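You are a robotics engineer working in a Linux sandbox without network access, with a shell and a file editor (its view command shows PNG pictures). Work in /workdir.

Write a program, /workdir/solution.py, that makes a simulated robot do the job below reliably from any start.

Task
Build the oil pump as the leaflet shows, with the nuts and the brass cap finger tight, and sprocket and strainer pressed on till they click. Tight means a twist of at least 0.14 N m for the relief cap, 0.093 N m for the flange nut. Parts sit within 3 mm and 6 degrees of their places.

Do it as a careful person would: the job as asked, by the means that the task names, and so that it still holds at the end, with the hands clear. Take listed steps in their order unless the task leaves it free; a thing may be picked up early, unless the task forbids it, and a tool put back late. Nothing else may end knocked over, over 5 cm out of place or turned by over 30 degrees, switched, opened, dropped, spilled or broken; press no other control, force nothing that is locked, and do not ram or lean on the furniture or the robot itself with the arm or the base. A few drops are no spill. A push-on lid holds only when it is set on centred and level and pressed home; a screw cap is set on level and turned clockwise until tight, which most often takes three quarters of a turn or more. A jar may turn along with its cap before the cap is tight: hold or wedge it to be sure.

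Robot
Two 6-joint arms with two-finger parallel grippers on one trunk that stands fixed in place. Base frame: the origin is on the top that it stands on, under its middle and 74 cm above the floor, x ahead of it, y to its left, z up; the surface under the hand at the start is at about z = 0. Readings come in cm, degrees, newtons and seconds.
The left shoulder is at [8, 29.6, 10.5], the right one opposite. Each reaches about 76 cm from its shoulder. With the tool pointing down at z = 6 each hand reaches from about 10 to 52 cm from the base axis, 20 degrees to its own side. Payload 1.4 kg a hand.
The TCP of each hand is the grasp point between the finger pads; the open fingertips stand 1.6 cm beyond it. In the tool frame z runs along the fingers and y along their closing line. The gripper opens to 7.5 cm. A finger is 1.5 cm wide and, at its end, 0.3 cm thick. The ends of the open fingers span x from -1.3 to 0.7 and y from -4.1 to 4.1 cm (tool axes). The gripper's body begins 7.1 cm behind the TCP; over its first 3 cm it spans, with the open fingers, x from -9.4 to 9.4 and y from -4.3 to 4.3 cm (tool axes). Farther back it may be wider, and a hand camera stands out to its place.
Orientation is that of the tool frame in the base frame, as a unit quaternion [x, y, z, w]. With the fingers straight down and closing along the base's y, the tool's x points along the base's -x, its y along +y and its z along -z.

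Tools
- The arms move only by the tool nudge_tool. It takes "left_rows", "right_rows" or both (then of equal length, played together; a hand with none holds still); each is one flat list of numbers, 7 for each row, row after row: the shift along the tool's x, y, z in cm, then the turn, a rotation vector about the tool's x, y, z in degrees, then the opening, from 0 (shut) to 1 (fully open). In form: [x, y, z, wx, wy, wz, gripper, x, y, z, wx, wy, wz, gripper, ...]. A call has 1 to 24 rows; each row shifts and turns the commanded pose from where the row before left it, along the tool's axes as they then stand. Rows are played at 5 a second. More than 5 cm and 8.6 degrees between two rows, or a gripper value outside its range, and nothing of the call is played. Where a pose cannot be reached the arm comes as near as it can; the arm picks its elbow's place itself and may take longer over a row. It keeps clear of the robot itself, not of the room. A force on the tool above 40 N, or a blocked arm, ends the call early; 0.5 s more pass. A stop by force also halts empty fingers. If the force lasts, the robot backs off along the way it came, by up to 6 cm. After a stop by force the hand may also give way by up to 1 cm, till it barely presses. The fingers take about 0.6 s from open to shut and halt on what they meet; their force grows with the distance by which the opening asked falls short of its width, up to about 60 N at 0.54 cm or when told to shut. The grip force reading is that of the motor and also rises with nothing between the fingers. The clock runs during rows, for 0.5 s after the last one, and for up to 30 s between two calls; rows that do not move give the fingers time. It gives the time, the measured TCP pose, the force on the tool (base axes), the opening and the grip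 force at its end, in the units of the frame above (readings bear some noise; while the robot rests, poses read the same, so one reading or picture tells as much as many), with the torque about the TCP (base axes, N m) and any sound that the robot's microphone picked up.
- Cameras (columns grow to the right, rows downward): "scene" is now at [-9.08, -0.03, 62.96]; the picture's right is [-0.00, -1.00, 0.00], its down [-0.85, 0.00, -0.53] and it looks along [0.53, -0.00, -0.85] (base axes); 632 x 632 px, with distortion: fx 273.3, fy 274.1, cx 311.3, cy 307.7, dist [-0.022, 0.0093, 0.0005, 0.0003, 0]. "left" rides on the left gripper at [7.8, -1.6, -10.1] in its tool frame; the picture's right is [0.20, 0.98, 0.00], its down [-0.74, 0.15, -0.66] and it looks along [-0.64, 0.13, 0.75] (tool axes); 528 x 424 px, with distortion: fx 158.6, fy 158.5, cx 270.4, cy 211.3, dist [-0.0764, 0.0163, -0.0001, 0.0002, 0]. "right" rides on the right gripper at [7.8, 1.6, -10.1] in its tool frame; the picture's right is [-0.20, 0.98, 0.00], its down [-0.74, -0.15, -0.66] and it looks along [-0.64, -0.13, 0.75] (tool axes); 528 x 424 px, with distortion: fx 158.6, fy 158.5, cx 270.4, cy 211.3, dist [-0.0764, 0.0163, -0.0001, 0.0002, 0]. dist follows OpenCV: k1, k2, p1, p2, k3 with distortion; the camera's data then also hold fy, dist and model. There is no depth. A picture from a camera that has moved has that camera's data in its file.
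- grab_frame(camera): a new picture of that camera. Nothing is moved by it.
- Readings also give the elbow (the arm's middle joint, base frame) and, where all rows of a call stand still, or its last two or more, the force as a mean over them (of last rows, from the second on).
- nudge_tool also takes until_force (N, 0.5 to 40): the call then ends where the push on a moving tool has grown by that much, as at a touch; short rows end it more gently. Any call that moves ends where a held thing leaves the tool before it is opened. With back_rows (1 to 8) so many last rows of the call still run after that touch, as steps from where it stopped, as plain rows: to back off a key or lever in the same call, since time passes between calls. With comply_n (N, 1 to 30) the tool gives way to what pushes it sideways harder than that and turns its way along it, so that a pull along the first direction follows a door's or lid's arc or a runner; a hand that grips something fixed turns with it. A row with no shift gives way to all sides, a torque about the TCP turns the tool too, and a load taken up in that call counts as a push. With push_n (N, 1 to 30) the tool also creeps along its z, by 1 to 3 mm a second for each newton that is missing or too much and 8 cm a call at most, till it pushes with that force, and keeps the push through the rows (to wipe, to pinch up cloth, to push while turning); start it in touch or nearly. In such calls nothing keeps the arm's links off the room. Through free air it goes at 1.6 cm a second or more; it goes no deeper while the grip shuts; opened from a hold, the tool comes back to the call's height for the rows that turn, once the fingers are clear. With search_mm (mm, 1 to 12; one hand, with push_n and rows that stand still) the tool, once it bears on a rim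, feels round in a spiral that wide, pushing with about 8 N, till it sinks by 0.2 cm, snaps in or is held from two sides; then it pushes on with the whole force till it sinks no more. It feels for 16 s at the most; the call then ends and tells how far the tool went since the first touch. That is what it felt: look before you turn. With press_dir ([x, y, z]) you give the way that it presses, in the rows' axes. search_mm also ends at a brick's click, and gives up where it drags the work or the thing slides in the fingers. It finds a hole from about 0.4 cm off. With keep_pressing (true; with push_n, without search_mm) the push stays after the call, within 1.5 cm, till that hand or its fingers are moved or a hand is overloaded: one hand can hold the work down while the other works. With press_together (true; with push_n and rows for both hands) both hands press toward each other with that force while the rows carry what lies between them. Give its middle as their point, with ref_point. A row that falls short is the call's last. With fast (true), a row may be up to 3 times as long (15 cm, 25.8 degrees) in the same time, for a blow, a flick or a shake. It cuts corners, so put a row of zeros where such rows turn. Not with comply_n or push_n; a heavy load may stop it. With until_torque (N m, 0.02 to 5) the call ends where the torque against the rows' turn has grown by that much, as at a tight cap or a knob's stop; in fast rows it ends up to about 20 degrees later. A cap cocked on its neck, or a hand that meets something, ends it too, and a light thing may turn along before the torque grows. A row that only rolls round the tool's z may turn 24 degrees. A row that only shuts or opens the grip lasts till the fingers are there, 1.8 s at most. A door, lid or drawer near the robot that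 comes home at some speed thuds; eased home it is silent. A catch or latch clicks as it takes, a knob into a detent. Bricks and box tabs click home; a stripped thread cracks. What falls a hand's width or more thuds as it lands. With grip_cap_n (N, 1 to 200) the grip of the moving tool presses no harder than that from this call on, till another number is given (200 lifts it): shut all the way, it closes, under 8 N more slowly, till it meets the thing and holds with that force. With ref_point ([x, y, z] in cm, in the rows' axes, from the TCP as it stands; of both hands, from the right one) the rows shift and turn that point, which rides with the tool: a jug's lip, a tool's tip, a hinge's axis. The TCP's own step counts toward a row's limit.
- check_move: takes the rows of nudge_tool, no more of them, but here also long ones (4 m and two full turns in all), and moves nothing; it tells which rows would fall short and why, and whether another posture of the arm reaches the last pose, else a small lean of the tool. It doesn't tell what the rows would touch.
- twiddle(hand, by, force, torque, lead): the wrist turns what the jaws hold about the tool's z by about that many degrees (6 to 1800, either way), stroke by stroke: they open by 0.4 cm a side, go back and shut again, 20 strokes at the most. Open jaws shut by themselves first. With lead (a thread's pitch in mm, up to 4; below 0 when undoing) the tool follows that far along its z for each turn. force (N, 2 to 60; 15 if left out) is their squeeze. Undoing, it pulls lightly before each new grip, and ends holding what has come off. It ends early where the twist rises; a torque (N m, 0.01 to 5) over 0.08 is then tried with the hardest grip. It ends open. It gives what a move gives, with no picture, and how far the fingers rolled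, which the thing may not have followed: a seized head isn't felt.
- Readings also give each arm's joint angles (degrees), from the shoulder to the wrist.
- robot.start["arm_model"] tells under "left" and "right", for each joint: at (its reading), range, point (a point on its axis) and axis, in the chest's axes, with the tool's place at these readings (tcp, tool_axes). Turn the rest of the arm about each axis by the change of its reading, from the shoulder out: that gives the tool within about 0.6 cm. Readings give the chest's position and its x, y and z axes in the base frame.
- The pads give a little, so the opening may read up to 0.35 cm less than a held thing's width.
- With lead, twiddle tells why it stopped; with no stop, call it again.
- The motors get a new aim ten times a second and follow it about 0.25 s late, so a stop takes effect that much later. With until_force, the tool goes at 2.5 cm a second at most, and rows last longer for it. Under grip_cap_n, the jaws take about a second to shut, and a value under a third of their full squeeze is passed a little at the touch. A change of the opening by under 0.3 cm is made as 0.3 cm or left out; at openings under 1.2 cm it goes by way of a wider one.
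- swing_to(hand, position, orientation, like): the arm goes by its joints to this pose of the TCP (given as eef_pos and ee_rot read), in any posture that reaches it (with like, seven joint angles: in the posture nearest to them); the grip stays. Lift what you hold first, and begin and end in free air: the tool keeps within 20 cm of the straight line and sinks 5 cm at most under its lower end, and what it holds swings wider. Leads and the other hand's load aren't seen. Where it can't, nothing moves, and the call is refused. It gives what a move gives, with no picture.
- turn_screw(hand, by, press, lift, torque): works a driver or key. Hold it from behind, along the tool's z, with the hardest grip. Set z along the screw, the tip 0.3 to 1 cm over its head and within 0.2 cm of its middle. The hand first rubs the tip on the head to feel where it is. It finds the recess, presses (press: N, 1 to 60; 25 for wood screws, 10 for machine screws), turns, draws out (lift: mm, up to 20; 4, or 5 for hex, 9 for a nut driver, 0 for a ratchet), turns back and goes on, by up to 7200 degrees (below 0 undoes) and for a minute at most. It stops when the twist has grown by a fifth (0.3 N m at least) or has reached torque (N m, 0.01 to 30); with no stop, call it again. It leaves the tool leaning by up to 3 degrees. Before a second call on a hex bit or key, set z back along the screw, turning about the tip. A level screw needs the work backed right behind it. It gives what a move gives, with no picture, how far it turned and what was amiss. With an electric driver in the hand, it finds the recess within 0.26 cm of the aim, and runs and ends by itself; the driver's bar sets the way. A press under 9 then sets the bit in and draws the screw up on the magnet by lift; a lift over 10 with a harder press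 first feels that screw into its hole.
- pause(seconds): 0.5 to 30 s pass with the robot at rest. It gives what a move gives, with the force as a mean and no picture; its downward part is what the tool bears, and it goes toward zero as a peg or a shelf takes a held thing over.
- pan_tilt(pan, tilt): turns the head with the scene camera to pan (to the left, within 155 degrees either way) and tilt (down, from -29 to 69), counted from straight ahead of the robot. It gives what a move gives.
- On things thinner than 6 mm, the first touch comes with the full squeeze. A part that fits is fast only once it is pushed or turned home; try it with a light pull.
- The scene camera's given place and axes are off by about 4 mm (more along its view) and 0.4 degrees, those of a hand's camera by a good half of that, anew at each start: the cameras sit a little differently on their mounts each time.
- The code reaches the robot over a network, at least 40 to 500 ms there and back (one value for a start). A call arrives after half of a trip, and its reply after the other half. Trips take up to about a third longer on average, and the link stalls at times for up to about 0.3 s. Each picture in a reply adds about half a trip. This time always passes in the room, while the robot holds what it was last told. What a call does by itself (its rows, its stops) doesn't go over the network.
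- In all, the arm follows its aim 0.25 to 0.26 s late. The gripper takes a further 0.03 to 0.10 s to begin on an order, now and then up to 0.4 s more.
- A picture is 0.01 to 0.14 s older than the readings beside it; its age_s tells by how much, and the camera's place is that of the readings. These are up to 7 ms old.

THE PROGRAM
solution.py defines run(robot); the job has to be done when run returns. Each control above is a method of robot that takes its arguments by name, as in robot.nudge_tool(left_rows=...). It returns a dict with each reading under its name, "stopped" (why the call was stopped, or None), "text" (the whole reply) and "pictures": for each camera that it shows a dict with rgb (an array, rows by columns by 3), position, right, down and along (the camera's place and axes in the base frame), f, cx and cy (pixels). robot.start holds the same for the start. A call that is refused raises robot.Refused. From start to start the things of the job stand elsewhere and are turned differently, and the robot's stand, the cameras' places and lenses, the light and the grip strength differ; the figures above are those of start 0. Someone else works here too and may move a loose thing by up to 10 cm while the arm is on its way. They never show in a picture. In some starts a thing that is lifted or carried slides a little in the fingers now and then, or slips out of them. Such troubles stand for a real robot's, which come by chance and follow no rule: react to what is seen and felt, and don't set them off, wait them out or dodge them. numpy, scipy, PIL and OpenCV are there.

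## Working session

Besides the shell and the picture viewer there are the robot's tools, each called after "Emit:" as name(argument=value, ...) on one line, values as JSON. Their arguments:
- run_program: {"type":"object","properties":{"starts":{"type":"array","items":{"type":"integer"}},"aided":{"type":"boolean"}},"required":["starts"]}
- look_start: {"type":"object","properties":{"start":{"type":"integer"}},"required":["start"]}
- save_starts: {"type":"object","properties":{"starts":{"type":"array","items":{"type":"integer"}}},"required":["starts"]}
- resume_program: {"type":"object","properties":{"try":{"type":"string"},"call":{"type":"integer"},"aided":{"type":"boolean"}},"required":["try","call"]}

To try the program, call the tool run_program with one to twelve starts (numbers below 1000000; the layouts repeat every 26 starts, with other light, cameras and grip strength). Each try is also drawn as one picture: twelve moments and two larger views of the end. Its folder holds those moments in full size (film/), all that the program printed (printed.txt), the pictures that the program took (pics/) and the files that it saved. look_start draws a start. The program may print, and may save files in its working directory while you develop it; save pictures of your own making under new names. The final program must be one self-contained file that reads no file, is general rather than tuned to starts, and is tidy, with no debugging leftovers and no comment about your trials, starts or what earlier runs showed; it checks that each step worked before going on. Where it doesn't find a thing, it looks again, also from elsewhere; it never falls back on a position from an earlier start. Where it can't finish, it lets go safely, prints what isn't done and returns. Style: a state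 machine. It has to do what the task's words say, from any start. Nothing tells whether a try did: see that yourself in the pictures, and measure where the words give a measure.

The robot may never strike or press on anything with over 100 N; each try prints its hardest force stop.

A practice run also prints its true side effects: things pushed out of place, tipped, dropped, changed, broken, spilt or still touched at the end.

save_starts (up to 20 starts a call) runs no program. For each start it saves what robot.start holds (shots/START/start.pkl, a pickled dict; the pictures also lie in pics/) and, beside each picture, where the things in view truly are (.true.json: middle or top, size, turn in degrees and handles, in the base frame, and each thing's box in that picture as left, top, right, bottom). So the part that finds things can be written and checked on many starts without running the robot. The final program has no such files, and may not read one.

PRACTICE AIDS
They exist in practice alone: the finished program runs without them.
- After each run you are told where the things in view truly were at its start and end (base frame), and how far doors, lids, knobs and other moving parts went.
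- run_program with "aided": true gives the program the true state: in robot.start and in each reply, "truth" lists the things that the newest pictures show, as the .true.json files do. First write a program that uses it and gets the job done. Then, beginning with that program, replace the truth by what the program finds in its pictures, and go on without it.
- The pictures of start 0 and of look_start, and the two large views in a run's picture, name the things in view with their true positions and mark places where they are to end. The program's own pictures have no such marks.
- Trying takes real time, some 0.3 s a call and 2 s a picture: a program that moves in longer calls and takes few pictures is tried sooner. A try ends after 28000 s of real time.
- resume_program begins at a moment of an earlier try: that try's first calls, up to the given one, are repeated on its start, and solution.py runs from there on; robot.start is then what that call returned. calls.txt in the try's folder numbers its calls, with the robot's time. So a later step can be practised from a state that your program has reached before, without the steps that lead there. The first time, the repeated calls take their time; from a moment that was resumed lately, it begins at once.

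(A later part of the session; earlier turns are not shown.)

```bash
cd /workdir && cat src/p91_hands.py src/p35_kinds.py
```

```text
# ---------------------------------------------------------------------------
# Handling: taking, setting down, setting in, pressing and screwing
# ---------------------------------------------------------------------------

HOVER, EMPTY_GRIP = 0.3, 0.25
GUIDED_DEPTH, HEIGHT_TOLERANCE, ON_AXIS = 0.25, 0.22, 0.9
FEELING_FORCE, SLIDING_FORCE = 12.0, 4.0
RUNNING_SQUEEZE, RUNNING_TORQUE, FULL_SQUEEZE = 25, 0.15, 60
# Two rounds of tries to get a part in: shifted along the camera's view and across it (cm), and turned.
PECKS = (((0, 0, 0), (0, 0, 1), (0.17, 0, -1), (-0.17, 0, 2)),
         ((0, 0, 0), (0.34, 0, 0.5), (-0.34, 0, 0), (0, 0.15, 0), (0, -0.15, 0)))
PADS = shift(pad_point(0.25))
# How far a part may have moved between the pads: along the tool's axes (cm), and about its x and y (degrees).
HELD_FAST, SLID, SWUNG = (0.1, 0.03, 0.07, 0.3, 1), (0.3, 0.03, 0.3, 0.4, 2), (0.08, 0.03, 0.08, 0.4, 5)


class Fitter:
    def __init__(self, bench, lookout):
        self.bench, self.lookout = bench, lookout

    def find_again(self, arm, thing, view):
        """Finds a part anew in a near view; gives the frame and the doubt with which it was looked for."""
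        pivot = resting_pivot(*thing.shape)
        out_of_level = np.diag(arm.doubt_about(pivot)) * (0, 0, 1, 1, 1, 0)
        doubt = resting_doubt(thing.kind, thing.pose, 0.3, 3) + np.diag(out_of_level)
        found = best_fit(thing.solid, [thing.pose], view, doubt, pivot, self.bench.shapes(thing))
        if found.support < 0.6 * thing.support:
            raise Setback(f"the {thing.kind.name} is no longer where it was seen")
        thing.pose = found.pose
        return pivot, doubt

    def slide(self, thing, touch):
        """Slides a part over the bench under the tips of the shut fingers."""
        arm, way = touch.arm, (touch.target - thing.pose)[:3, 3]
        arm.opening = touch.opening
        self.bench.travel(arm, backed_off(thing.pose @ touch.tool))
        self.find_again(arm, thing, arm.look())
        arm.move(shift(0, 0, HOVER) @ thing.pose @ touch.tool, pace=1)
        arm.settle(shift(0, 0, HOVER) @ thing.pose @ touch.tool, 0.15, 3)
        with contextlib.suppress(FellShort):
            for _ in range(3):
                arm.bear_down(FINGERTIP, SLIDING_FORCE + min(self.bench.setbacks, 5))
        arm.move(shift(way) @ arm.goal, pace=0.5)
        thing.pose = touch.target
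        arm.relax()
        arm.move(LIFT @ arm.goal, pace=1)

    def take(self, thing, grasp):
        """Goes in to a part with two looks on the way, grips it and lifts it."""
        arm = grasp.arm
        arm.opening = grasp.opening
        self.bench.travel(arm, backed_off(thing.pose @ grasp.tool))
        far = arm.look()
        pivot, doubt = self.find_again(arm, thing, far)
        arm.move(backed_off(thing.pose @ grasp.tool, 1.2), pace=1.5)
        thing.pose = fit(*thing.shape, [far, arm.look()], doubt + covariance((0, 0, 0.12, 0, 0, 0)),
                         pivot, self.bench.shapes(thing), (3, 2, 1.5, 1.5)).pose
        self.grip(thing, grasp, unit(far.eye - thing.middle))
        self.bench.loose.remove(thing)
        arm.move(LIFT @ arm.goal, pace=1)

    def grip(self, thing, grasp, line_of_sight):
        """Shuts the hand on a part; where it meets a wider place lower down, the part is nearer than it seemed."""
        arm = grasp.arm
        for nearer in (0, 0.25, 0.25):
            if nearer:
                arm.set_opening(grasp.opening)
                thing.pose = shift(nearer * line_of_sight) @ thing.pose
            arm.move(thing.pose @ grasp.tool, pace=1)
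            arm.settle(thing.pose @ grasp.tool, 0.07, 3)
            arm.set_opening(0, grip_cap_n=thing.kind.squeeze)
            if arm.width - grasp.width < 0.15:
                break
        if not -0.32 < arm.width - grasp.width < 0.15:
            raise Setback(f"the grip on the {thing.kind.name} reads {arm.width} cm instead of {grasp.width} cm")
        slip = (inverse(arm.pose) @ thing.pose @ grasp.tool @ PADS - PADS)[:3, 3]
        thing.pose = shift(slip * (1, 0, 1)) @ inverse(grasp.tool)
        arm.load = thing

    def regrip(self, thing):
        """Takes hold again of a part that stands in its seat. Gives the grasp."""
        grasp = (choose_grasp(self.bench, thing, Errand(thing.pose[None], sure=True), self.bench.arms)
                 or choose_grasp(self.bench, thing, Errand(thing.pose[None]), self.bench.arms))
        if grasp is None:
            raise Setback(f"no hand has room to grip the {thing.kind.name} again")
        arm = grasp.arm
        arm.opening = grasp.opening
        self.bench.travel(arm, backed_off(thing.pose @ grasp.tool))
        self.lookout.look(arm)
        arm.settle(backed_off(thing.pose @ grasp.tool), 0.15, 2)
        self.grip(thing, grasp, UP)
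        self.bench.fixed.remove(thing)
        return grasp

    def fit_load(self, arm, view, pose, doubt=None):
        """The fit, in the tool frame, of the part in the hand: close to a pose there, or within a wider doubt of it."""
        if arm.width < EMPTY_GRIP:
            raise Setback(f"the {arm.load.kind.name} has slipped out")
        tool = view.pose @ inverse(arm.mount)
        solid, spin, others = arm.load.solid, 1.0 if arm.load.kind.period else 0.3, self.bench.shapes()
        if doubt:
            found = best_fit(solid, [tool @ pose], view, (*doubt, spin), tool @ PADS, others, 1500)
        else:
            found = fit(solid, tool @ pose, [view], (*HELD_FAST, spin), tool @ PADS, others, (3, 2, 1.5, 1.5))
        found.pose = inverse(tool) @ found.pose
        return found

    def look_at_load(self, arm, view):
        """Finds how the part sits in the fingers; tells whether the view leaves no doubt about that."""
        kept, slid = (self.fit_load(arm, view, arm.load.pose, doubt) for doubt in (None, SLID))
        gain = (slid.support - kept.support) * (min(kept.count, slid.count) > 40)
        arm.load.pose = slid.pose if gain > 0.08 and slid.support > 0.55 else kept.pose
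        return kept.count <= 40 or (gain < 0.05 and kept.support > 0.45)

    def find_load(self, arm):
        """Looks at the part in the hand and, where it may have slid or swung, again before another background."""
        pose, views = arm.load.pose, [self.lookout.look(arm)]
        if self.look_at_load(arm, views[0]):
            return
        arm.move(LIFT @ arm.goal @ shift(0, 1, 0), pace=1.5)
        views.append(self.lookout.look(arm))
        guesses_ = [(0.0, pose)] + [(0.04, self.fit_load(arm, view, pose, SLID).pose) for view in views]
        guesses_ += [(0.14, self.fit_load(arm, views[1], PADS @ turn_y(swing) @ inverse(PADS) @ pose, SWUNG).pose)
                     for swing in (-26, -12, 12, 26)]
        options = []
        for handicap, guess in guesses_:
            first, second = (self.fit_load(arm, view, guess) for view in views)
            if not handicap or second.count > 40:
                options.append((math.sqrt(first.support * second.support) - handicap, second.pose))
        arm.load.pose = max(options, key=lambda option: option[0])[1]

    def bring(self, arm, pose):
        """Brings the part in the hand to a pose nearby."""
        tool = pose @ inverse(arm.load.pose)
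        arm.move(tool, pace=1.5)
        arm.settle(tool, point=arm.load.pose[:3, 3])

    def lower(self, arm, pose, lag=0.9):
        """Lets the part in the hand down, straight through a pose, till the hand trails its goal by lag."""
        for _ in range(14):
            trailing = (arm.pose - arm.goal)[:3, 3]
            if trailing[2] > lag or (trailing[2] > 0 and length(trailing) > 1.2):
                return
            miss = pose[:3, 3] - arm.load_pose[:3, 3]
            in_the_air = trailing[2] < lag / 2 and length(trailing) < 0.8 and miss[2] < 0.1
            arm.move(shift(*miss[:2] * in_the_air / 2, -lag / 2) @ arm.goal)
        raise Setback(f"the {arm.load.kind.name} met nothing on its way down")

    def push(self, arm, step, limit):
        """Bears down on the part, harder whenever it does not give, up to a limit or till it clicks."""
        force = 5.0
        for _ in range(25):
            before = arm.pose[2, 3]
            arm.bear_down(arm.load.pose[:3, 3], force)
            force += 3 * (before - arm.pose[2, 3] < 0.2)
            if force > limit or (step.clicks and arm.heard_click):
                break
        arm.bear_down(arm.load.pose[:3, 3], 2)

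    def seen_foot(self, arm):
        """Where the part's foot is, going by a picture of it and the pump body, since the arm bends under load."""
        view, body = arm.look(), self.bench.body
        found = fit(BODY, body.pose, [view], (0.15, 0.15, 0.15, 0.6, 0.6, 0.6), shift(arm.pose[:3, 3]),
                    self.bench.shapes(body) + [(arm.load.solid, arm.load_pose)], (5, 4, 3, 2, 1.5, 1.5))
        if found.support > 0.45 and found.count > 40:
            view.pose = body.pose @ inverse(found.pose) @ view.pose
        self.look_at_load(arm, view)
        return (view.pose @ inverse(arm.mount) @ arm.load.pose)[:3, 3]

    def let_go(self, arm, thing, width):
        """Opens the hand as far as there is room, without leaving it wedged, and draws it back."""
        opening = free_opening(self.bench, arm, arm.pose, width, thing) or width + 0.6
        arm.load = None
        arm.set_opening(min(opening, width + 1.2))
        if arm.width < arm.opening - 0.4:
            arm.set_opening(arm.width - 0.12)
        self.draw_back(arm)

    def draw_back(self, arm, rise=STAND_OFF):
        """Takes the hand away along its fingers, or else upward, as far as the arm allows."""
        for share in (1, 0.6, 0.3):
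            for pose in (backed_off(arm.goal, rise * share), shift(0, 0, rise * share) @ arm.goal)[bool(arm.load):]:
                if ease(arm.joints_at(pose)) > 0:
                    with contextlib.suppress(FellShort):
                        return arm.move(pose, pace=1)

    def set_down(self, grasp):
        """Lays the part in the hand on the bench: as planned or, if it has slid too far for that, as it hangs."""
        arm, thing, pose = grasp.arm, grasp.arm.load, grasp.target
        joints = arm.joints_at(pose @ inverse(thing.pose))
        if not (ease(joints) > 2 and self.bench.clearance(arm, joints, grasp.width)[0] > -0.1):
            pose = pose @ grasp.tool @ thing.pose
            pose = shift(0, 0, -apply(pose, thing.solid.corners)[:, 2].min()) @ pose
        self.bench.travel(arm, shift(0, 0, 1.0) @ pose @ inverse(thing.pose))
        self.look_at_load(arm, arm.look())
        self.bring(arm, shift(0, 0, HOVER) @ pose)
        self.lower(arm, pose, 0.5)
        arm.relax()
        thing.pose = pose
        self.bench.loose.append(thing)
        self.let_go(arm, thing, arm.width)

    def let_down(self, arm):
        """The last resort: lets the part in the hand down right where it is, and opens the hand."""
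        with contextlib.suppress(Setback):
            if arm.width > EMPTY_GRIP:
                self.lower(arm, arm.load_pose)
        with contextlib.suppress(Setback):
            self.let_go(arm, arm.load, arm.width)

    def set_in(self, arm, step, seat):
        """Sets the part in the hand onto its seat."""
        def above(height):
            return shift(0, 0, height - step.home) @ seat

        self.bench.travel(arm, above(step.clear + 0.8) @ inverse(arm.load.pose))
        arm.heard_click, force = False, FEELING_FORCE
        for pecks in PECKS:
            if pecks is not PECKS[0]:
                self.bring(arm, above(step.clear + 0.8))
            self.find_load(arm)
            if step.clear > step.mouth:
                self.bring(arm, above(step.clear + HOVER))
            for along, across, spin in pecks:
                aside = apply(turn_z(bearing(arm.pose[:3, 1])), (across, along, 0))
                mouth = shift(aside) @ above(step.mouth) @ turn_z(spin * (8 if step.kind is SHORT else 0.5))
                foot = self.peck(arm, step, mouth, min(force, step.force))
                is_in = foot[2] < step.deep and length((foot - seat[:3, 3])[:2]) < ON_AXIS
                if is_in and (not step.pitch or self.start_thread(arm)):
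                    return
                force += 2
        raise Setback(f"the {step.kind.name} does not go in")

    def peck(self, arm, step, mouth, force):
        """Lowers the part through a pose and pushes: with a force, and once it is guided, harder. Gives its foot."""
        self.bring(arm, shift(0, 0, HOVER) @ mouth)
        self.look_at_load(arm, self.lookout.look(arm))
        arm.settle(shift(0, 0, HOVER) @ mouth @ inverse(arm.load.pose), point=arm.load.pose[:3, 3])
        self.lower(arm, mouth)
        foot = self.seen_foot(arm)
        for guided in (False, True):
            if foot[2] > step.rest + HEIGHT_TOLERANCE / 2 and (foot[2] < step.mouth - GUIDED_DEPTH) == guided:
                self.push(arm, step, step.force if guided else force)
                foot = self.seen_foot(arm)
        return foot

    def start_thread(self, arm):
        """Gives the part in the hand its first turn under a light push; tells whether it then stands a light pull."""
        arm.bear_down(arm.load.pose[:3, 3], 6)
        foot = arm.load_pose[:3, 3]
        arm.move(*(turn_about(foot, -angle * UP) @ arm.goal for angle in np.linspace(0, FIRST_TURN, 12)))
        arm.relax()
        low = arm.pose
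        arm.move(shift(0, 0, 1.4) @ low, pace=0.5)
        held = arm.pose[2, 3] - low[2, 3] < 0.7
        if held:
            arm.move(low, pace=0.5)
        return held

    def see_seated(self, arm, thing, *other_poses):
        """The fit of a part on its seat, seen from where the hand is, or None if it does not show."""
        doubt = (0.05, 0.05, 0.25, 0.5, 0.5, min(thing.kind.period / 5, 3 if thing.kind is LID else 15) + 0.01)
        view, others = self.lookout.look(arm), self.bench.shapes(thing)
        found = best_fit(thing.solid, [thing.pose, *other_poses], view, doubt, others=others, tries=1500)
        return found if found.support > 0.42 and found.count > 25 else None

    def look_over(self, arm, thing, seat):
        """The lowest fit of a part on its seat, seen from other sides too unless it shows at home; or None."""
        fits, eyes = [], []
        while arm:
            found = self.see_seated(arm, thing, shift(0, 0, seat[2, 3] - thing.pose[2, 3]) @ thing.pose)
            if found and found.pose[2, 3] > seat[2, 3] - 0.3:
                fits.append(found)
            eyes.append(apply(arm.pose, arm.mount[:3, 3]))
            enough = len(eyes) > 3 or any(found.pose[2, 3] < seat[2, 3] + HEIGHT_TOLERANCE for found in fits)
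            arm = None if enough else self.lookout.face(thing.middle, self.bench.arms, eyes)
        return min(fits, key=lambda found: found.pose[2, 3], default=None)

    def screw(self, step, thing, seat):
        """Runs a part down its thread, stroke by stroke, and tightens it. Gives the grasp that did it."""
        grasp, least, most = choose_turning(self.bench, thing, seat)
        arm, sweep = grasp.arm, min((most - least - 10) // 60 * 60, 180)
        first, last = (least + most + sweep) / 2, (least + most - sweep) / 2

        def tool(heading, rise):
            return shift(0, 0, rise) @ seat @ turn_z(heading) @ grasp.tool

        def swing(start, end, rise, pace, **options):
            arm.move(*tool(np.linspace(start, end, int(abs(end - start) / pace) + 2)[1:], rise), **options)

        def look():
            seen = straying(thing.pose, (self.see_seated(arm, thing) or thing).pose)
            thing.pose = thing.pose @ shift(0, 0, seen[2]) @ turn_z(seen[5] * (abs(seen[5]) > 10))

        def on_flats():
            return first + 5 - (first + 5 - bearing((inverse(seat) @ thing.pose)[:3, 0])) % 60

        arm.opening, slowly, misses = grasp.opening, False, 0
        self.bench.travel(arm, tool(on_flats(), TURNING_STAND_OFF))
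        look()
        arm.move(tool(on_flats(), TURNING_STAND_OFF))
        for stroke in range(int(12 * 360 / sweep)):
            start, rise = on_flats(), max(thing.pose[2, 3] - step.home, 0.0)
            arm.move(tool(start, rise), pace=1)
            arm.settle(tool(start, rise), 0.12, 2)
            arm.set_opening(0, grip_cap_n=FULL_SQUEEZE if slowly else RUNNING_SQUEEZE)
            if not 0.85 * grasp.width < arm.width < 1.35 * grasp.width:
                misses += 1
                if misses > 2:
                    raise Setback(f"the {step.kind.name} is not on its thread")
                arm.set_opening(grasp.opening)
                look()
                continue
            try:
                if slowly:
                    swing(start, last, rise - 0.1, 4, until_torque=step.torque)
                else:
                    swing(start, last, rise - 0.3, 22, fast=True, until_torque=RUNNING_TORQUE)
                slowly |= rise < step.pitch / 4
            except Tightened:
                if slowly:
                    thing.pose = shift(0, 0, rise) @ seat @ turn_z(straying(tool(0, 0), arm.pose)[5])
                    self.let_go(arm, thing, grasp.opening - 0.6)
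                    return grasp
                slowly = True
            end = last + wrap(difference(tool(last, 0), arm.pose)[5] - 90) + 90
            thing.pose = shift(0, 0, rise - step.pitch * (start - end) / 360) @ seat @ turn_z(end)
            arm.opening = grasp.opening
            arm.move(tool(end, rise), tool(end, rise))
            swing(end, on_flats(), rise, 22, fast=True)
            if slowly or stroke % 2:
                look()
        raise Setback(f"the {step.kind.name} does not get tight")
# ---------------------------------------------------------------------------
# The parts: where each may be gripped, and where it belongs
# ---------------------------------------------------------------------------

ALL_ROUND = tuple(range(0, 360, 15))
FLATS, CORNERS = ALL_ROUND[::4], ALL_ROUND[2::4]
FIRST_TURN = 75


@dataclass
class Hold:
    """A place to grip a part: its height and width there, how well it serves, and from which sides."""
    height: float
    width: float
    merit: float = 0.0
    sides: tuple = ALL_ROUND
    offset: float = 0.0


GREY, BRASS, RED = range(3)


@dataclass(eq=False)
class Kind:
    """A kind of part, with the tilts at which it can lie.

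    It looks the same after each turn by period, or after any turn if that is 0. A grip that leans
    away from its axis by more than lean is not sure to stand a push.
    """
    name: str
    solid: Solid
    period: float
    tilts: tuple
    holds: tuple
    colour: int = GREY
    squeeze: float = 60.0
    lean: float = 30.0

    @cached_property
    def resting_poses(self):
        """For each tilt, poses of all headings with the part's middle over the origin."""
        groups = []
        for tilt in self.tilts:
            headings = np.arange(0, 360 if tilt % 180 else self.period or 1, 12)
            poses = turn_z(headings) @ turn_y(tilt) @ turn_z(self.period / 2) @ shift(-self.solid.middle)
            groups.append(shift(0, 0, -apply(poses[0], self.solid.corners)[:, 2].min()) @ poses)
        return groups


LONG = Kind("long shaft gear", LONG_GEAR, 36, (0, 90, 109),
            (Hold(5.3, 1.4), Hold(6.6, 1.0, -0.5), Hold(2.4, 3.7, -3)), lean=40)
SHORT = Kind("short shaft gear", SHORT_GEAR, 36, (0, 49, 90, 133), (Hold(4.35, 1.4), Hold(2.9, 3.7, -3)))
LID = Kind("pump cover", COVER, 360, (0, 180), tuple(Hold(1.65, 2.35, -abs(x), (0, 180), x) for x in (0, 1.2, -1.2)))
FLANGE_NUT = Kind("flange nut", NUT, 60, (0, 100, 180),
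                  (Hold(0.98, 1.29, 0, FLATS), Hold(0.98, 1.49, -4, CORNERS)), BRASS, 40)
RELIEF_PISTON = Kind("relief piston", PISTON, 0, (0, 90), (Hold(3.83, 0.6), Hold(1.5, 1.36, -2)))
RELIEF_SPRING = Kind("relief spring", SPRING, 0, (0, 90), (Hold(2.1, 1.2), Hold(1.3, 1.2, -1)), RED, 20)
RELIEF_CAP = Kind("relief cap", CAP, 60, (0, 90, 180), (Hold(1.9, 2.63, 0, FLATS), Hold(1.9, 3.04, -4, CORNERS)), BRASS)
DRIVE = Kind("drive sprocket", SPROCKET, 20, (0, 180), (Hold(1.1, 2.16),), lean=40)
FILTER = Kind("oil strainer", STRAINER, 0, (76, 88, 180), (Hold(6.95, 4.8), Hold(3.4, 1.6, -2)), lean=55)
GEARS = (LONG, SHORT)
KINDS = (*GEARS, LID, FLANGE_NUT, RELIEF_PISTON, RELIEF_SPRING, RELIEF_CAP, DRIVE, FILTER)


@dataclass(eq=False)
class Step:
    """A step of the leaflet.

    With its foot above clear the part touches nothing, below mouth it is guided, below deep it may
    be let go of, and at rest it needs a click or turning to get home. force is the most that it is
    pushed with (N). A thread has a pitch (cm) and is turned till its twist has grown by torque (N m).
    """
    kind: Kind
    place: tuple
    clear: float
    mouth: float
    deep: float
    rest: float
    home: float
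    force: float = 8.0
    clicks: bool = False
    pitch: float = 0.0
    torque: float = 0.0

    @property
    def stations(self):
        """The poses beside its seat, in the seat's frame, that the part has to be brought to."""
        return shift(0, 0, self.clear + 0.8 - self.home), turn_z(-FIRST_TURN * bool(self.pitch))


STEPS = (Step(LONG, SHAFTS[0], 4.8, 3.4, 1.8, 1.2, 1.2, 14),
         Step(SHORT, SHAFTS[1], 4.8, 3.4, 1.8, 1.2, 1.2, 14),
         Step(LID, (0, 0), 8.6, 7.0, 5.4, 4.8, 4.8, 14),
         *(Step(FLANGE_NUT, stud, 6.95, 6.95, 6.7, 6.35, 5.6, pitch=0.125, torque=0.2) for stud in STUDS),
         Step(RELIEF_PISTON, VALVE, 5.57, 5.57, 3.2, 2.6, 2.6, 26),
         Step(RELIEF_SPRING, VALVE, 6.8, 6.8, 5.0, 4.6, 4.6, 5),
         Step(RELIEF_CAP, VALVE, 7.3, 5.7, 5.72, 5.5, 4.83, pitch=0.15, torque=0.3),
         Step(DRIVE, SHAFTS[0], 8.6, 8.6, 7.8, 7.2, 7.1, 34, clicks=True),
         Step(FILTER, PORT, 4.8, 4.8, 4.05, 3.45, 3.3, 34, clicks=True))


@dataclass(eq=False)
class Thing:
    """Something on the bench, which the arms keep leeway from; while it is carried, its pose is in the tool frame."""
    solid: Solid
    pose: np.ndarray
    kind: Kind = None
    support: float = 1.0
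    certain: bool = True
    leeway: float = 0.0

    @property
    def middle(self):
        return apply(self.pose, self.solid.middle)

    @property
    def shape(self):
        return self.solid, self.pose

    def balls(self):
        points = self.solid.points[np.linspace(0, len(self.solid.points) - 1, 40).astype(int)]
        return np.c_[apply(self.pose, points), np.zeros(len(points))]
```

```bash
cd /workdir && cat src/p8_plan.py src/p7_bench.py
```

```text
# ---------------------------------------------------------------------------
# Choosing a hand and a grip that serve both where a part lies and where it goes
# ---------------------------------------------------------------------------

STAND_OFF, TURNING_STAND_OFF = 3.5, 3.0
LEAST_EASE, FOLDED = 4.0, 148.0
LOOK_AHEAD, LOOKING_HEIGHT = 14, 9.5
HANDOVER = np.array([30.0, 0.0, 0.0])
FINGERTIP = np.array([0.15, 0.0, 1.5])
SLIDING_WAY = 7.0
LIFT = shift(0, 0, 2.0)


def pad_point(depth):
    return np.array([0.1 - 0.25 * depth, 0.0, 1.05 - depth])


def backed_off(tool, distance=STAND_OFF):
    return tool @ shift(0, 0, -distance)


@lru_cache(maxsize=None)
def grips(kind):
    """The tool's poses in a part's frame that grip it, with the width and the merit of each, and whether it is sure."""
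    found = []
    for hold, lean, depth in itertools.product(kind.holds, np.arange(-180, 180, 7.5), (0, 0.35, 0.8, 1.3)):
        tool = turn_y(-lean) @ POINTING_DOWN @ shift(-pad_point(depth))
        tools = shift(hold.offset, 0, hold.height) @ turn_z(np.array(hold.sides)) @ tool
        balls = np.vstack([finger_balls(hold.width + 0.2), hand_balls(0, hold.width)])
        way_in = backed_off(tools[0], np.linspace(-0.1, STAND_OFF, 8))
        if np.all(kind.solid.distance(apply(way_in, balls[:, :3])) > balls[:, 3]):
            merit = hold.merit + 1.5 * min(depth, 0.8) - abs(lean - 8) / 12
            found += [(tool, hold.width, merit, hold.merit > -1.5 and 0 <= lean <= kind.lean) for tool in tools]
    return tuple(np.array(column) for column in zip(*found))


def comfort(arm, *tools, straight=False):
    """How well the arm takes up each of some tool poses, if need be with a straight wrist, and further ones by them."""
    joints = arm.joints_at(tools[0])
    spare = np.where(straight & (np.abs(joints[..., 4] - 90) > 25), 0, ease(joints))
    for more in tools[1:]:
        able = spare > LEAST_EASE
        spare[able] = np.minimum(spare[able], ease(arm.joints_at(more[able])) + LEAST_EASE / 2)
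    merit = np.minimum(spare, 15) / 8 - np.abs(joints[..., 4] - 90) / 25 - (joints[..., 5] / 80) ** 2
    merit -= np.maximum(joints[..., 2] + joints[..., 3] / 2 - FOLDED, 0) / 8
    return np.where(spare > LEAST_EASE, merit, -np.inf)


@dataclass(eq=False)
class Grasp:
    arm: Arm
    tool: np.ndarray
    width: float
    opening: float
    target: np.ndarray
    merit: float


@dataclass
class Errand:
    """The poses to any of which a part is to go, the stations by it that it has to pass, and whether in a sure grip."""
    targets: np.ndarray
    stations: tuple = ()
    sure: bool = False


def free_opening(bench, arm, tool, width, thing):
    """The widest useful opening with which the hand can go in to a thing or out from it, or None."""
    way = arm.joints_at(np.r_[backed_off(tool, np.linspace(0, STAND_OFF, 4)), [LIFT @ tool]])
    for spare in (1.8, 1.1, 0.6):
        if all(bench.clearance(arm, way, width + extra, ignore=[thing]).min() > 0.05 for extra in (spare, 0)):
            return min(width + spare, FULL_OPENING)
    return None


def choose_grasp(bench, thing, errand, arms, start=None):
    """The best grasp that does an errand with a thing, or would do it from a start; or None.

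    After setbacks it is less particular about which is the best, so that it does not try the same again.
    """
    tools, widths, merits, sure = grips(thing.kind)
    tools, widths, merits = (column[sure >= errand.sure] for column in (tools, widths, merits))
    random, whim = np.random.default_rng(bench.setbacks), np.clip((bench.setbacks - 1) / 4, 0, 1)
    options = []
    for arm in arms:
        picks = (thing.pose if start is None else start) @ tools
        taking = random.normal(merits + random.normal(0, 3 * whim), whim)
        taking += comfort(arm, picks, backed_off(picks), LIFT @ picks)
        for width in np.unique(widths):
            some = np.flatnonzero(np.isfinite(taking) & (widths == width) & (picks[:, 2, 2] < -0.3))
            some = some[bench.clearance(arm, arm.joints_at(picks[some]), width + 0.6, ignore=[thing]) > 0.05]
            places = errand.targets @ tools[some, None]
            further = [errand.targets @ station @ tools[some, None] for station in errand.stations]
            placing = comfort(arm, places, LIFT @ places, backed_off(places), *further, straight=errand.sure)
            total = taking[some, None] + 1.5 * placing
            order = np.argsort(-total, axis=None)[:np.isfinite(total).sum()]
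            for g, t in clear_ones(bench, arm, places, order, width + 0.6, thing):
                opening = free_opening(bench, arm, picks[some[g]], width, thing)
                if opening and all(free_opening(bench, arm, end[g, t], width, thing) for end in (places, *further[1:])):
                    options.append(Grasp(arm, tools[some[g]], width, opening, errand.targets[t], total[g, t]))
                    break
    return max(options, key=lambda grasp: grasp.merit, default=None)


def clear_ones(bench, arm, tools, order, opening, thing):
    """Yields, in the given order, the indices of those tool poses at which the arm touches nothing."""
    for first in range(0, min(len(order), 6000), 150):
        index = np.unravel_index(order[first:first + 150], tools.shape[:-2])
        clear = bench.clearance(arm, arm.joints_at(tools[index]), opening, ignore=[thing]) > 0.05
        yield from np.transpose(index)[clear]


def resting_places(bench, thing, start):
    """Yields, for one free spot on the bench after another, poses in which a thing from a start can be laid there."""
    tilt = float(tilt_of(start))
    spin = turn_y(-tilt) @ turn_z(-bearing(start[:3, 2])) @ shift(-apply(start, thing.solid.middle)) @ start
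    spots = np.column_stack(combinations(np.arange(14, 55, 3.0), np.arange(-40, 57, 3.0), [0.5]))
    spots = spots[bench.in_workplace(spots) & (bench.room_at(spots, thing) > 4)]
    outline = apply(inverse(thing.pose), thing.balls()[:, :3])
    given = []
    for spot, rest in itertools.product(sorted(spots, key=lambda spot: length(spot - HANDOVER)), thing.kind.tilts):
        is_like_another = any(rest == other and length(spot - near) < 8 for near, other in given)
        if rest > tilt + 10 or len(given) > 20 or is_like_another:
            continue
        poses = turn_z(np.array(ALL_ROUND)) @ turn_y(rest) @ spin
        poses = shift(*spot[:2], -apply(poses[0], thing.solid.corners)[:, 2].min()) @ poses
        poses = poses[bench.room_at(apply(poses, outline), thing).min(1) > 2]
        if len(poses) >= 4:
            given.append((spot, rest))
            yield poses


def choose_place(bench, grasp, start):
    """Where the part in the hand, which was taken from a start, can be laid on the bench."""
    arm, thing = grasp.arm, grasp.arm.load
    for poses in resting_places(bench, thing, start):
        tools = poses @ grasp.tool
        merits = comfort(arm, tools, LIFT @ tools, backed_off(tools))
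        best = next((k for k in np.argsort(-merits)[:np.isfinite(merits).sum()]
                     if free_opening(bench, arm, tools[k], grasp.width, thing)), None)
        if best is not None and bench.has_way(arm, LIFT @ tools[best]):
            return poses[best]
    return start


def choose_relay(bench, thing, errand, arms):
    """A grasp that lays a thing elsewhere on the bench, so that a hand can do the errand from there; or None.

    Where the errand will take any grip, another lie is worth a try even if it is not that good.
    """
    if not (choose_grasp(bench, thing, Errand(thing.pose[None]), arms)
            and choose_grasp(bench, thing, errand, bench.arms, errand.targets[0])):
        return None
    fallback = None
    for poses in resting_places(bench, thing, thing.pose):
        for _ in range(8 if tilt_of(poses[0]) > 10 or thing.kind is LID else 2):
            grasp = choose_grasp(bench, thing, Errand(poses), arms) if len(poses) else None
            if grasp is None:
                break
            if choose_grasp(bench, thing, errand, bench.arms, grasp.target):
                return grasp
            if fallback is None and length(difference(thing.pose, grasp.target) * (1, 1, 1, 0.2, 0.2, 0.2)) > 12:
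                fallback = grasp
            poses = poses[np.linalg.norm(turn_of(poses @ inverse(grasp.target)), axis=1) > 20]
    return None if errand.sure else fallback


def touch_points(thing):
    """Where fingertips get a purchase on top of a thing: in the mouths of its widest bores, or else over its holds."""
    bores = [layer for layer, _ in thing.solid.layers if layer.hole and not 20 < tilt_of(thing.pose) < 160]
    spots = [(*bore_.outline.mean(0), 0) for bore_ in bores if np.ptp(bore_.outline[:, 1]) > 1]
    for spot in apply(thing.pose, spots or [(hold.offset, 0, hold.height) for hold in thing.kind.holds]):
        near = [z for x, y, z in apply(thing.pose, thing.solid.points) if math.dist((x, y), spot[:2]) < 1.2]
        yield np.array([*spot[:2], max(near, default=spot[2])])


def choose_slide(bench, thing, arms):
    """A touch of the shut fingers' tips on top of a thing that slides it to where a hand can grip it; or None."""
    leans, rolls = combinations(np.arange(0, 71, 5), (0, 90, -90))
    ways = np.c_[circle(SLIDING_WAY, corners=16), np.zeros(16)]
    for way in sorted(ways, key=lambda way: length(thing.middle + way - HANDOVER)):
        slides = shift(np.linspace(0, way, 8))
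        target = slides[-1] @ thing.pose
        room = bench.room_at(apply(slides, thing.balls()[:, :3]), thing).min(1)
        is_free = room.min() >= min(room[0], 1) - 0.1
        if not (is_free and choose_grasp(bench, thing, Errand(target[None]), bench.arms, target)):
            continue
        options = []
        for arm, point in itertools.product(arms, touch_points(thing)):
            tools = (shift(point) @ turn_z(bearing(point - arm_root(arm.side)))
                     @ turn_y(-leans) @ POINTING_DOWN @ turn_z(rolls) @ shift(-FINGERTIP))
            merits = comfort(arm, tools, backed_off(tools), slides[-1] @ tools) - leans / 10
            for tool, merit in zip(tools[np.isfinite(merits)], merits[np.isfinite(merits)]):
                if bench.clearance(arm, arm.joints_at(slides @ tool), 0, ignore=[thing]).min() > 0.2:
                    options.append(Grasp(arm, inverse(thing.pose) @ tool, 0.0, 0.0, target, merit))
        if options:
            return max(options, key=lambda grasp: grasp.merit)
    return None


def choose_turning(bench, thing, seat):
    """A grasp for turning a part about its seat, and the headings between which the hand can turn it."""
    tools, widths, merits, _ = grips(thing.kind)
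    headings = np.arange(0, 720, 5)
    options = []
    for arm, k in itertools.product(bench.arms, np.flatnonzero((tools[:, 1, 1] > 0.99) & (tools[:, 2, 2] < -0.7))):
        places = seat @ turn_z(headings) @ tools[k]
        opening = widths[k] * 1.16 + 0.8
        free = np.isfinite(comfort(arm, places, shift(0, 0, TURNING_STAND_OFF) @ places))
        free[free] = bench.clearance(arm, arm.joints_at(places[free]), opening, ignore=[thing]) > 0.2
        for run, in ndimage.find_objects(ndimage.label(free)[0]):
            least, most = headings[run][[0, -1]]
            merit = merits[k] + min(most - least, 195) / 30 - (180 - tilt_of(tools[k])) / 10 - arm.is_parked / 2
            if most - least >= 70:
                options.append((Grasp(arm, tools[k], widths[k], opening, seat, merit), least, most))
    if not options:
        raise Setback(f"no hand has room to turn the {thing.kind.name}")
    return max(options, key=lambda option: option[0].merit)


def viewpoints(bench, point, arms, used=()):
    """Yields arms and tool poses, the best first, whose camera sees a point from other sides than the used eyes."""
    distances, turns, pitches = combinations((20, 23, 30, 40), np.arange(-75, 76, 15), np.arange(-15, 56, 5))
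    probes = np.r_[np.c_[circle(2.0, *point[:2], corners=4), np.full(4, point[2])], [point + 3 * UP]]
    screens = [thing for thing in bench.fixed + bench.loose + bench.feet if 4 < length(thing.middle - point) < 35]
    options = []
    for arm in arms:
        headings = bearing(point - arm_root(arm.side)) + turns
        cameras = shift(point) @ turn_z(headings) @ turn_y(-pitches - LOOK_AHEAD) @ shift(0, 0, distances)
        tools = cameras @ turn_y(LOOK_AHEAD) @ POINTING_DOWN @ shift(-arm.mount[:3, 3])
        merits = comfort(arm, tools) - np.abs(turns) / 30 - np.abs(pitches - 18) / 10 - distances / 3 - arm.is_parked
        for eye in used:
            merits -= np.maximum(45 - np.abs(wrap(headings - bearing(point - eye))), 0) / 8
        some = np.flatnonzero(np.isfinite(merits) & (tools[:, 2, 3] > LOOKING_HEIGHT))
        some = some[bench.clearance(arm, arm.joints_at(tools[some]), FULL_OPENING) > ROOM_ON_THE_WAY]
        for k in some[np.argsort(-merits[some])[:60]]:
            sight = probes + np.linspace(0.02, 0.7, 24)[:, None, None] * (cameras[k, :3, 3] - probes)
            hidden = sum(thing.solid.contains(apply(inverse(thing.pose), sight)).any(0) for thing in screens)
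            options.append((merits[k] - 6 * np.mean(hidden > 0), arm, tools[k]))
    for _, arm, tool in sorted(options, key=lambda option: -option[0]):
        yield arm, tool
# ---------------------------------------------------------------------------
# The bench: what stands on it, and ways for the arms between those things
# ---------------------------------------------------------------------------

ROOM_ON_THE_WAY, LEAST_ROOM = 1.5, 0.6
CRUISING_HEIGHT = 6.0
CM_PER_DEGREE = np.array([0.4, 0.4, 0.4, 0.2, 0.16, 0.12])


class Bench:
    def __init__(self, arms):
        self.arms = arms
        self.body = None
        self.feet = [Thing(ARM_FOOT, shift(arm_root(arm.side) * (1, 1, 0)), leeway=0.5) for arm in arms]
        self.fixed = [Thing(POLE_FOOT, np.eye(4))]
        self.bounds = [Thing(POLE, np.eye(4))]
        self.loose = []
        self.setbacks = 0

    def shapes(self, *but):
        return [thing.shape for thing in self.fixed + self.loose if thing not in but]

    def in_workplace(self, points):
        return np.all(np.abs(apply(inverse(self.body.pose), points)[..., :2]) < WORKPLACE, -1)

    def room_at(self, points, *but):
        """How far some points are from the nearest thing."""
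        return np.min([thing.solid.distance(apply(inverse(thing.pose), points))
                       for thing in self.fixed + self.loose + self.feet if thing not in but], 0)

    def clearance(self, arm, joints, opening, load=None, ignore=()):
        """How near the arm comes to anything at each of some sets of motor angles, up to a few cm.

        After setbacks the arm may come nearer to the robot, which keeps clear of itself in any case.
        """
        postures, daring = np.atleast_2d(np.nan_to_num(joints)), 0.3 * min(self.setbacks, 3)
        centres, radii = arm.balls_at(postures, opening, load)
        radii = np.broadcast_to(radii, centres.shape[:-1])
        gaps = np.minimum(centres[..., 2] - radii, 3.0)
        upper_arm = unit(centres[:, 1:2] - centres[:, :1])
        from_shoulder = centres - centres[:, :1] + 8 * upper_arm
        from_itself = np.minimum(np.linalg.norm(np.cross(from_shoulder, upper_arm), axis=-1) - 4.8,
                                 np.linalg.norm(from_shoulder, axis=-1) - 7.3) - radii + daring
        gaps[:, LINK_BALLS:] = np.minimum(gaps, from_itself)[:, LINK_BALLS:]
        for thing in self.fixed + self.loose + self.feet + self.bounds:
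            near = np.linalg.norm(centres - thing.middle, axis=-1) - radii < thing.solid.radius + 3.0
            near[:, :UPPER_ARM_BALLS] &= thing not in self.feet
            if thing not in ignore and near.any():
                distance = thing.solid.distance(apply(inverse(thing.pose), centres[near])) - radii[near]
                gaps[near] = np.minimum(gaps[near], distance - thing.leeway + daring * (thing in self.feet))
        for other in self.arms:
            if other is not arm:
                places, sizes = other.balls_at(other.parking, FULL_OPENING)
                distance, nearest = cKDTree(places).query(centres, distance_upper_bound=14)
                gaps = np.minimum(gaps, distance - np.r_[sizes, 0][nearest] - radii - 1.5)
        least, by_trunk = gaps.min(1), centres[:, LINK_BALLS:, 0].min(1) < 20
        least[by_trunk] = np.minimum(least[by_trunk], guard_gap(arm.side, postures[by_trunk], opening) + 2 * daring)
        for barred in [posture for posture, width in arm.barred if opening > width - 0.3] + arm.shunned:
            least = np.minimum(least, np.linalg.norm((postures - barred) * CM_PER_DEGREE, axis=1) - 1.2)
        return np.where(np.isnan(joints).any(-1), -np.inf, least)

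    def clear_way(self, arm, goal):
        """Waypoints, as motor angles, for a way to the goal that passes over the parts and clear of everything."""
        ends, opening = np.array([arm.aim, goal]), arm.width if arm.load else max(arm.width, arm.opening)
        room_at_ends = self.clearance(arm, ends, opening, arm.load)
        tools = link_frames(arm.side, ends)[6]

        def heights(postures):
            centres, radii = arm.balls_at(postures, opening, arm.load)
            return (centres[..., 2] - radii).min(1)

        def is_clear(a, b, room, widening=0.1):
            path = np.linspace(a, b, int(np.abs(b - a) @ CM_PER_DEGREE) + 3)
            away = np.abs(path[:, None] - ends).max(-1)
            needed = np.minimum((room_at_ends - 0.15 + widening * away).min(1), room)
            return np.all(self.clearance(arm, path, opening, arm.load) >= needed)

        @lru_cache
        def above(end, rise, room):
            """The nearest posture above an end that has room all round and a clear way to it, or else the end."""
            frame = shift(tools[end, :3, 3]) @ turn_z(arm.side * ends[end, 0])
            out, aside, lean = combinations((0, -2, -5, -9, -14, 3, 7), (0, -3, 3, -7, 7), (0, 10, -10, 20, 35))
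            rise += max(CRUISING_HEIGHT - heights(ends)[end], 0)
            poses = frame @ shift(out, aside, rise) @ turn_y(-lean) @ inverse(frame) @ tools[end]
            postures = joints_for(arm.side, poses[np.argsort(np.hypot(out, aside) + np.abs(lean) / 8)])
            postures = postures[ease(postures) > min(0, ease(ends[end]) - 1)]
            postures = postures[self.clearance(arm, postures, opening, arm.load) > room][:40]
            return next((joints for demand in ((room, 0.1), (room, 0.025), (room, 0), (0, 0)) for joints in postures
                         if is_clear(ends[end], joints, *demand)), ends[end])

        def plain_ways():
            for room, share, rise in itertools.product((ROOM_ON_THE_WAY, LEAST_ROOM), (0, 0.3, 0.6, 1), (0, 3, 7, 12)):
                first, last = above(0, rise, room), above(1, rise, room)
                inner = [joints + share * np.r_[0, (DRAWN_IN - joints)[1:5], 0] for joints in (first, last)]
                for way in ([first, np.mean(inner, 0), last], [first, *inner, last]) if share else ([first, last],):
                    if all(is_clear(a, b, room) for a, b in zip(way, way[1:])):
                        yield way

        def winding_ways():
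            """Ways from one to another of some random postures that keep the hand high."""
            random, first, last = np.random.default_rng(0), above(0, 3, LEAST_ROOM), above(1, 3, LEAST_ROOM)
            hubs = np.linspace(first, last, 600)
            hubs[:, 1:] += random.uniform(0, 1, (len(hubs), 1)) * (DRAWN_IN - hubs)[:, 1:]
            hubs = random.permutation(random.normal(hubs, 15))
            hubs = hubs[(ease(hubs) > 0) & (heights(hubs) > CRUISING_HEIGHT)]
            hubs = hubs[self.clearance(arm, hubs, opening, arm.load) > ROOM_ON_THE_WAY][:60]
            ways = [[first]]
            for way in ways:
                if is_clear(way[-1], last, LEAST_ROOM):
                    yield [*way, last]
                linked = np.array([is_clear(way[-1], hub, LEAST_ROOM) for hub in hubs], bool)
                ways += [[*way, hub] for hub in hubs[linked]]
                hubs = hubs[~linked]

        for way in itertools.chain(plain_ways(), winding_ways()):
            return [b for a, b in zip([ends[0], *way], way) if min(length(b - a), length(b - goal)) > 0.1] + [goal]
        raise NoWay(f"the {arm.name} arm has no free way")

    def route(self, arm, goal, further=()):
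        """A clear way to the goal that the robot allows too, along with further postures there."""
        for _ in range(5):
            way = self.clear_way(arm, goal)
            if any(not other.is_parked for other in self.arms if other is not arm) or arm.is_allowed(way, further):
                return way
            if min(length((arm.barred[-1][0] - joints) * CM_PER_DEGREE) for joints in (goal, *further)) < 0.5:
                break
        raise NoWay(f"the robot bars the {arm.name} arm's way")

    def has_way(self, arm, tool):
        """Whether the arm can get to a tool pose, with a little room to correct it."""
        corrected = shift(*circle(0.3, corners=4).T, -0.2) @ tool
        try:
            return bool(self.route(arm, arm.joints_at(backed_off(tool)), arm.joints_at(corrected)))
        except NoWay:
            return False

    def park(self, *but):
        """Parks the arms; after setbacks swung outward, which makes room and bares other parts of the bench."""
        for arm in self.arms:
            if arm not in but:
                arm.parking = PARKED - (40 * (self.setbacks % 8 > 0), 0, 0, 0, 0, 0)
                if not arm.is_parked:
                    arm.follow(self.route(arm, arm.parking))

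    def travel(self, arm, goal):
        """Takes the arm to a pose, with the other one parked."""
        self.park(arm)
        joints = arm.joints_at(goal)
        if not ease(joints) > -1:
            raise Setback(f"the {arm.name} arm does not reach its goal")
        arm.follow(self.route(arm, joints), 2.5 if arm.load else ROW_SHIFT)
        if not arm.load:
            arm.renew_aim()
```

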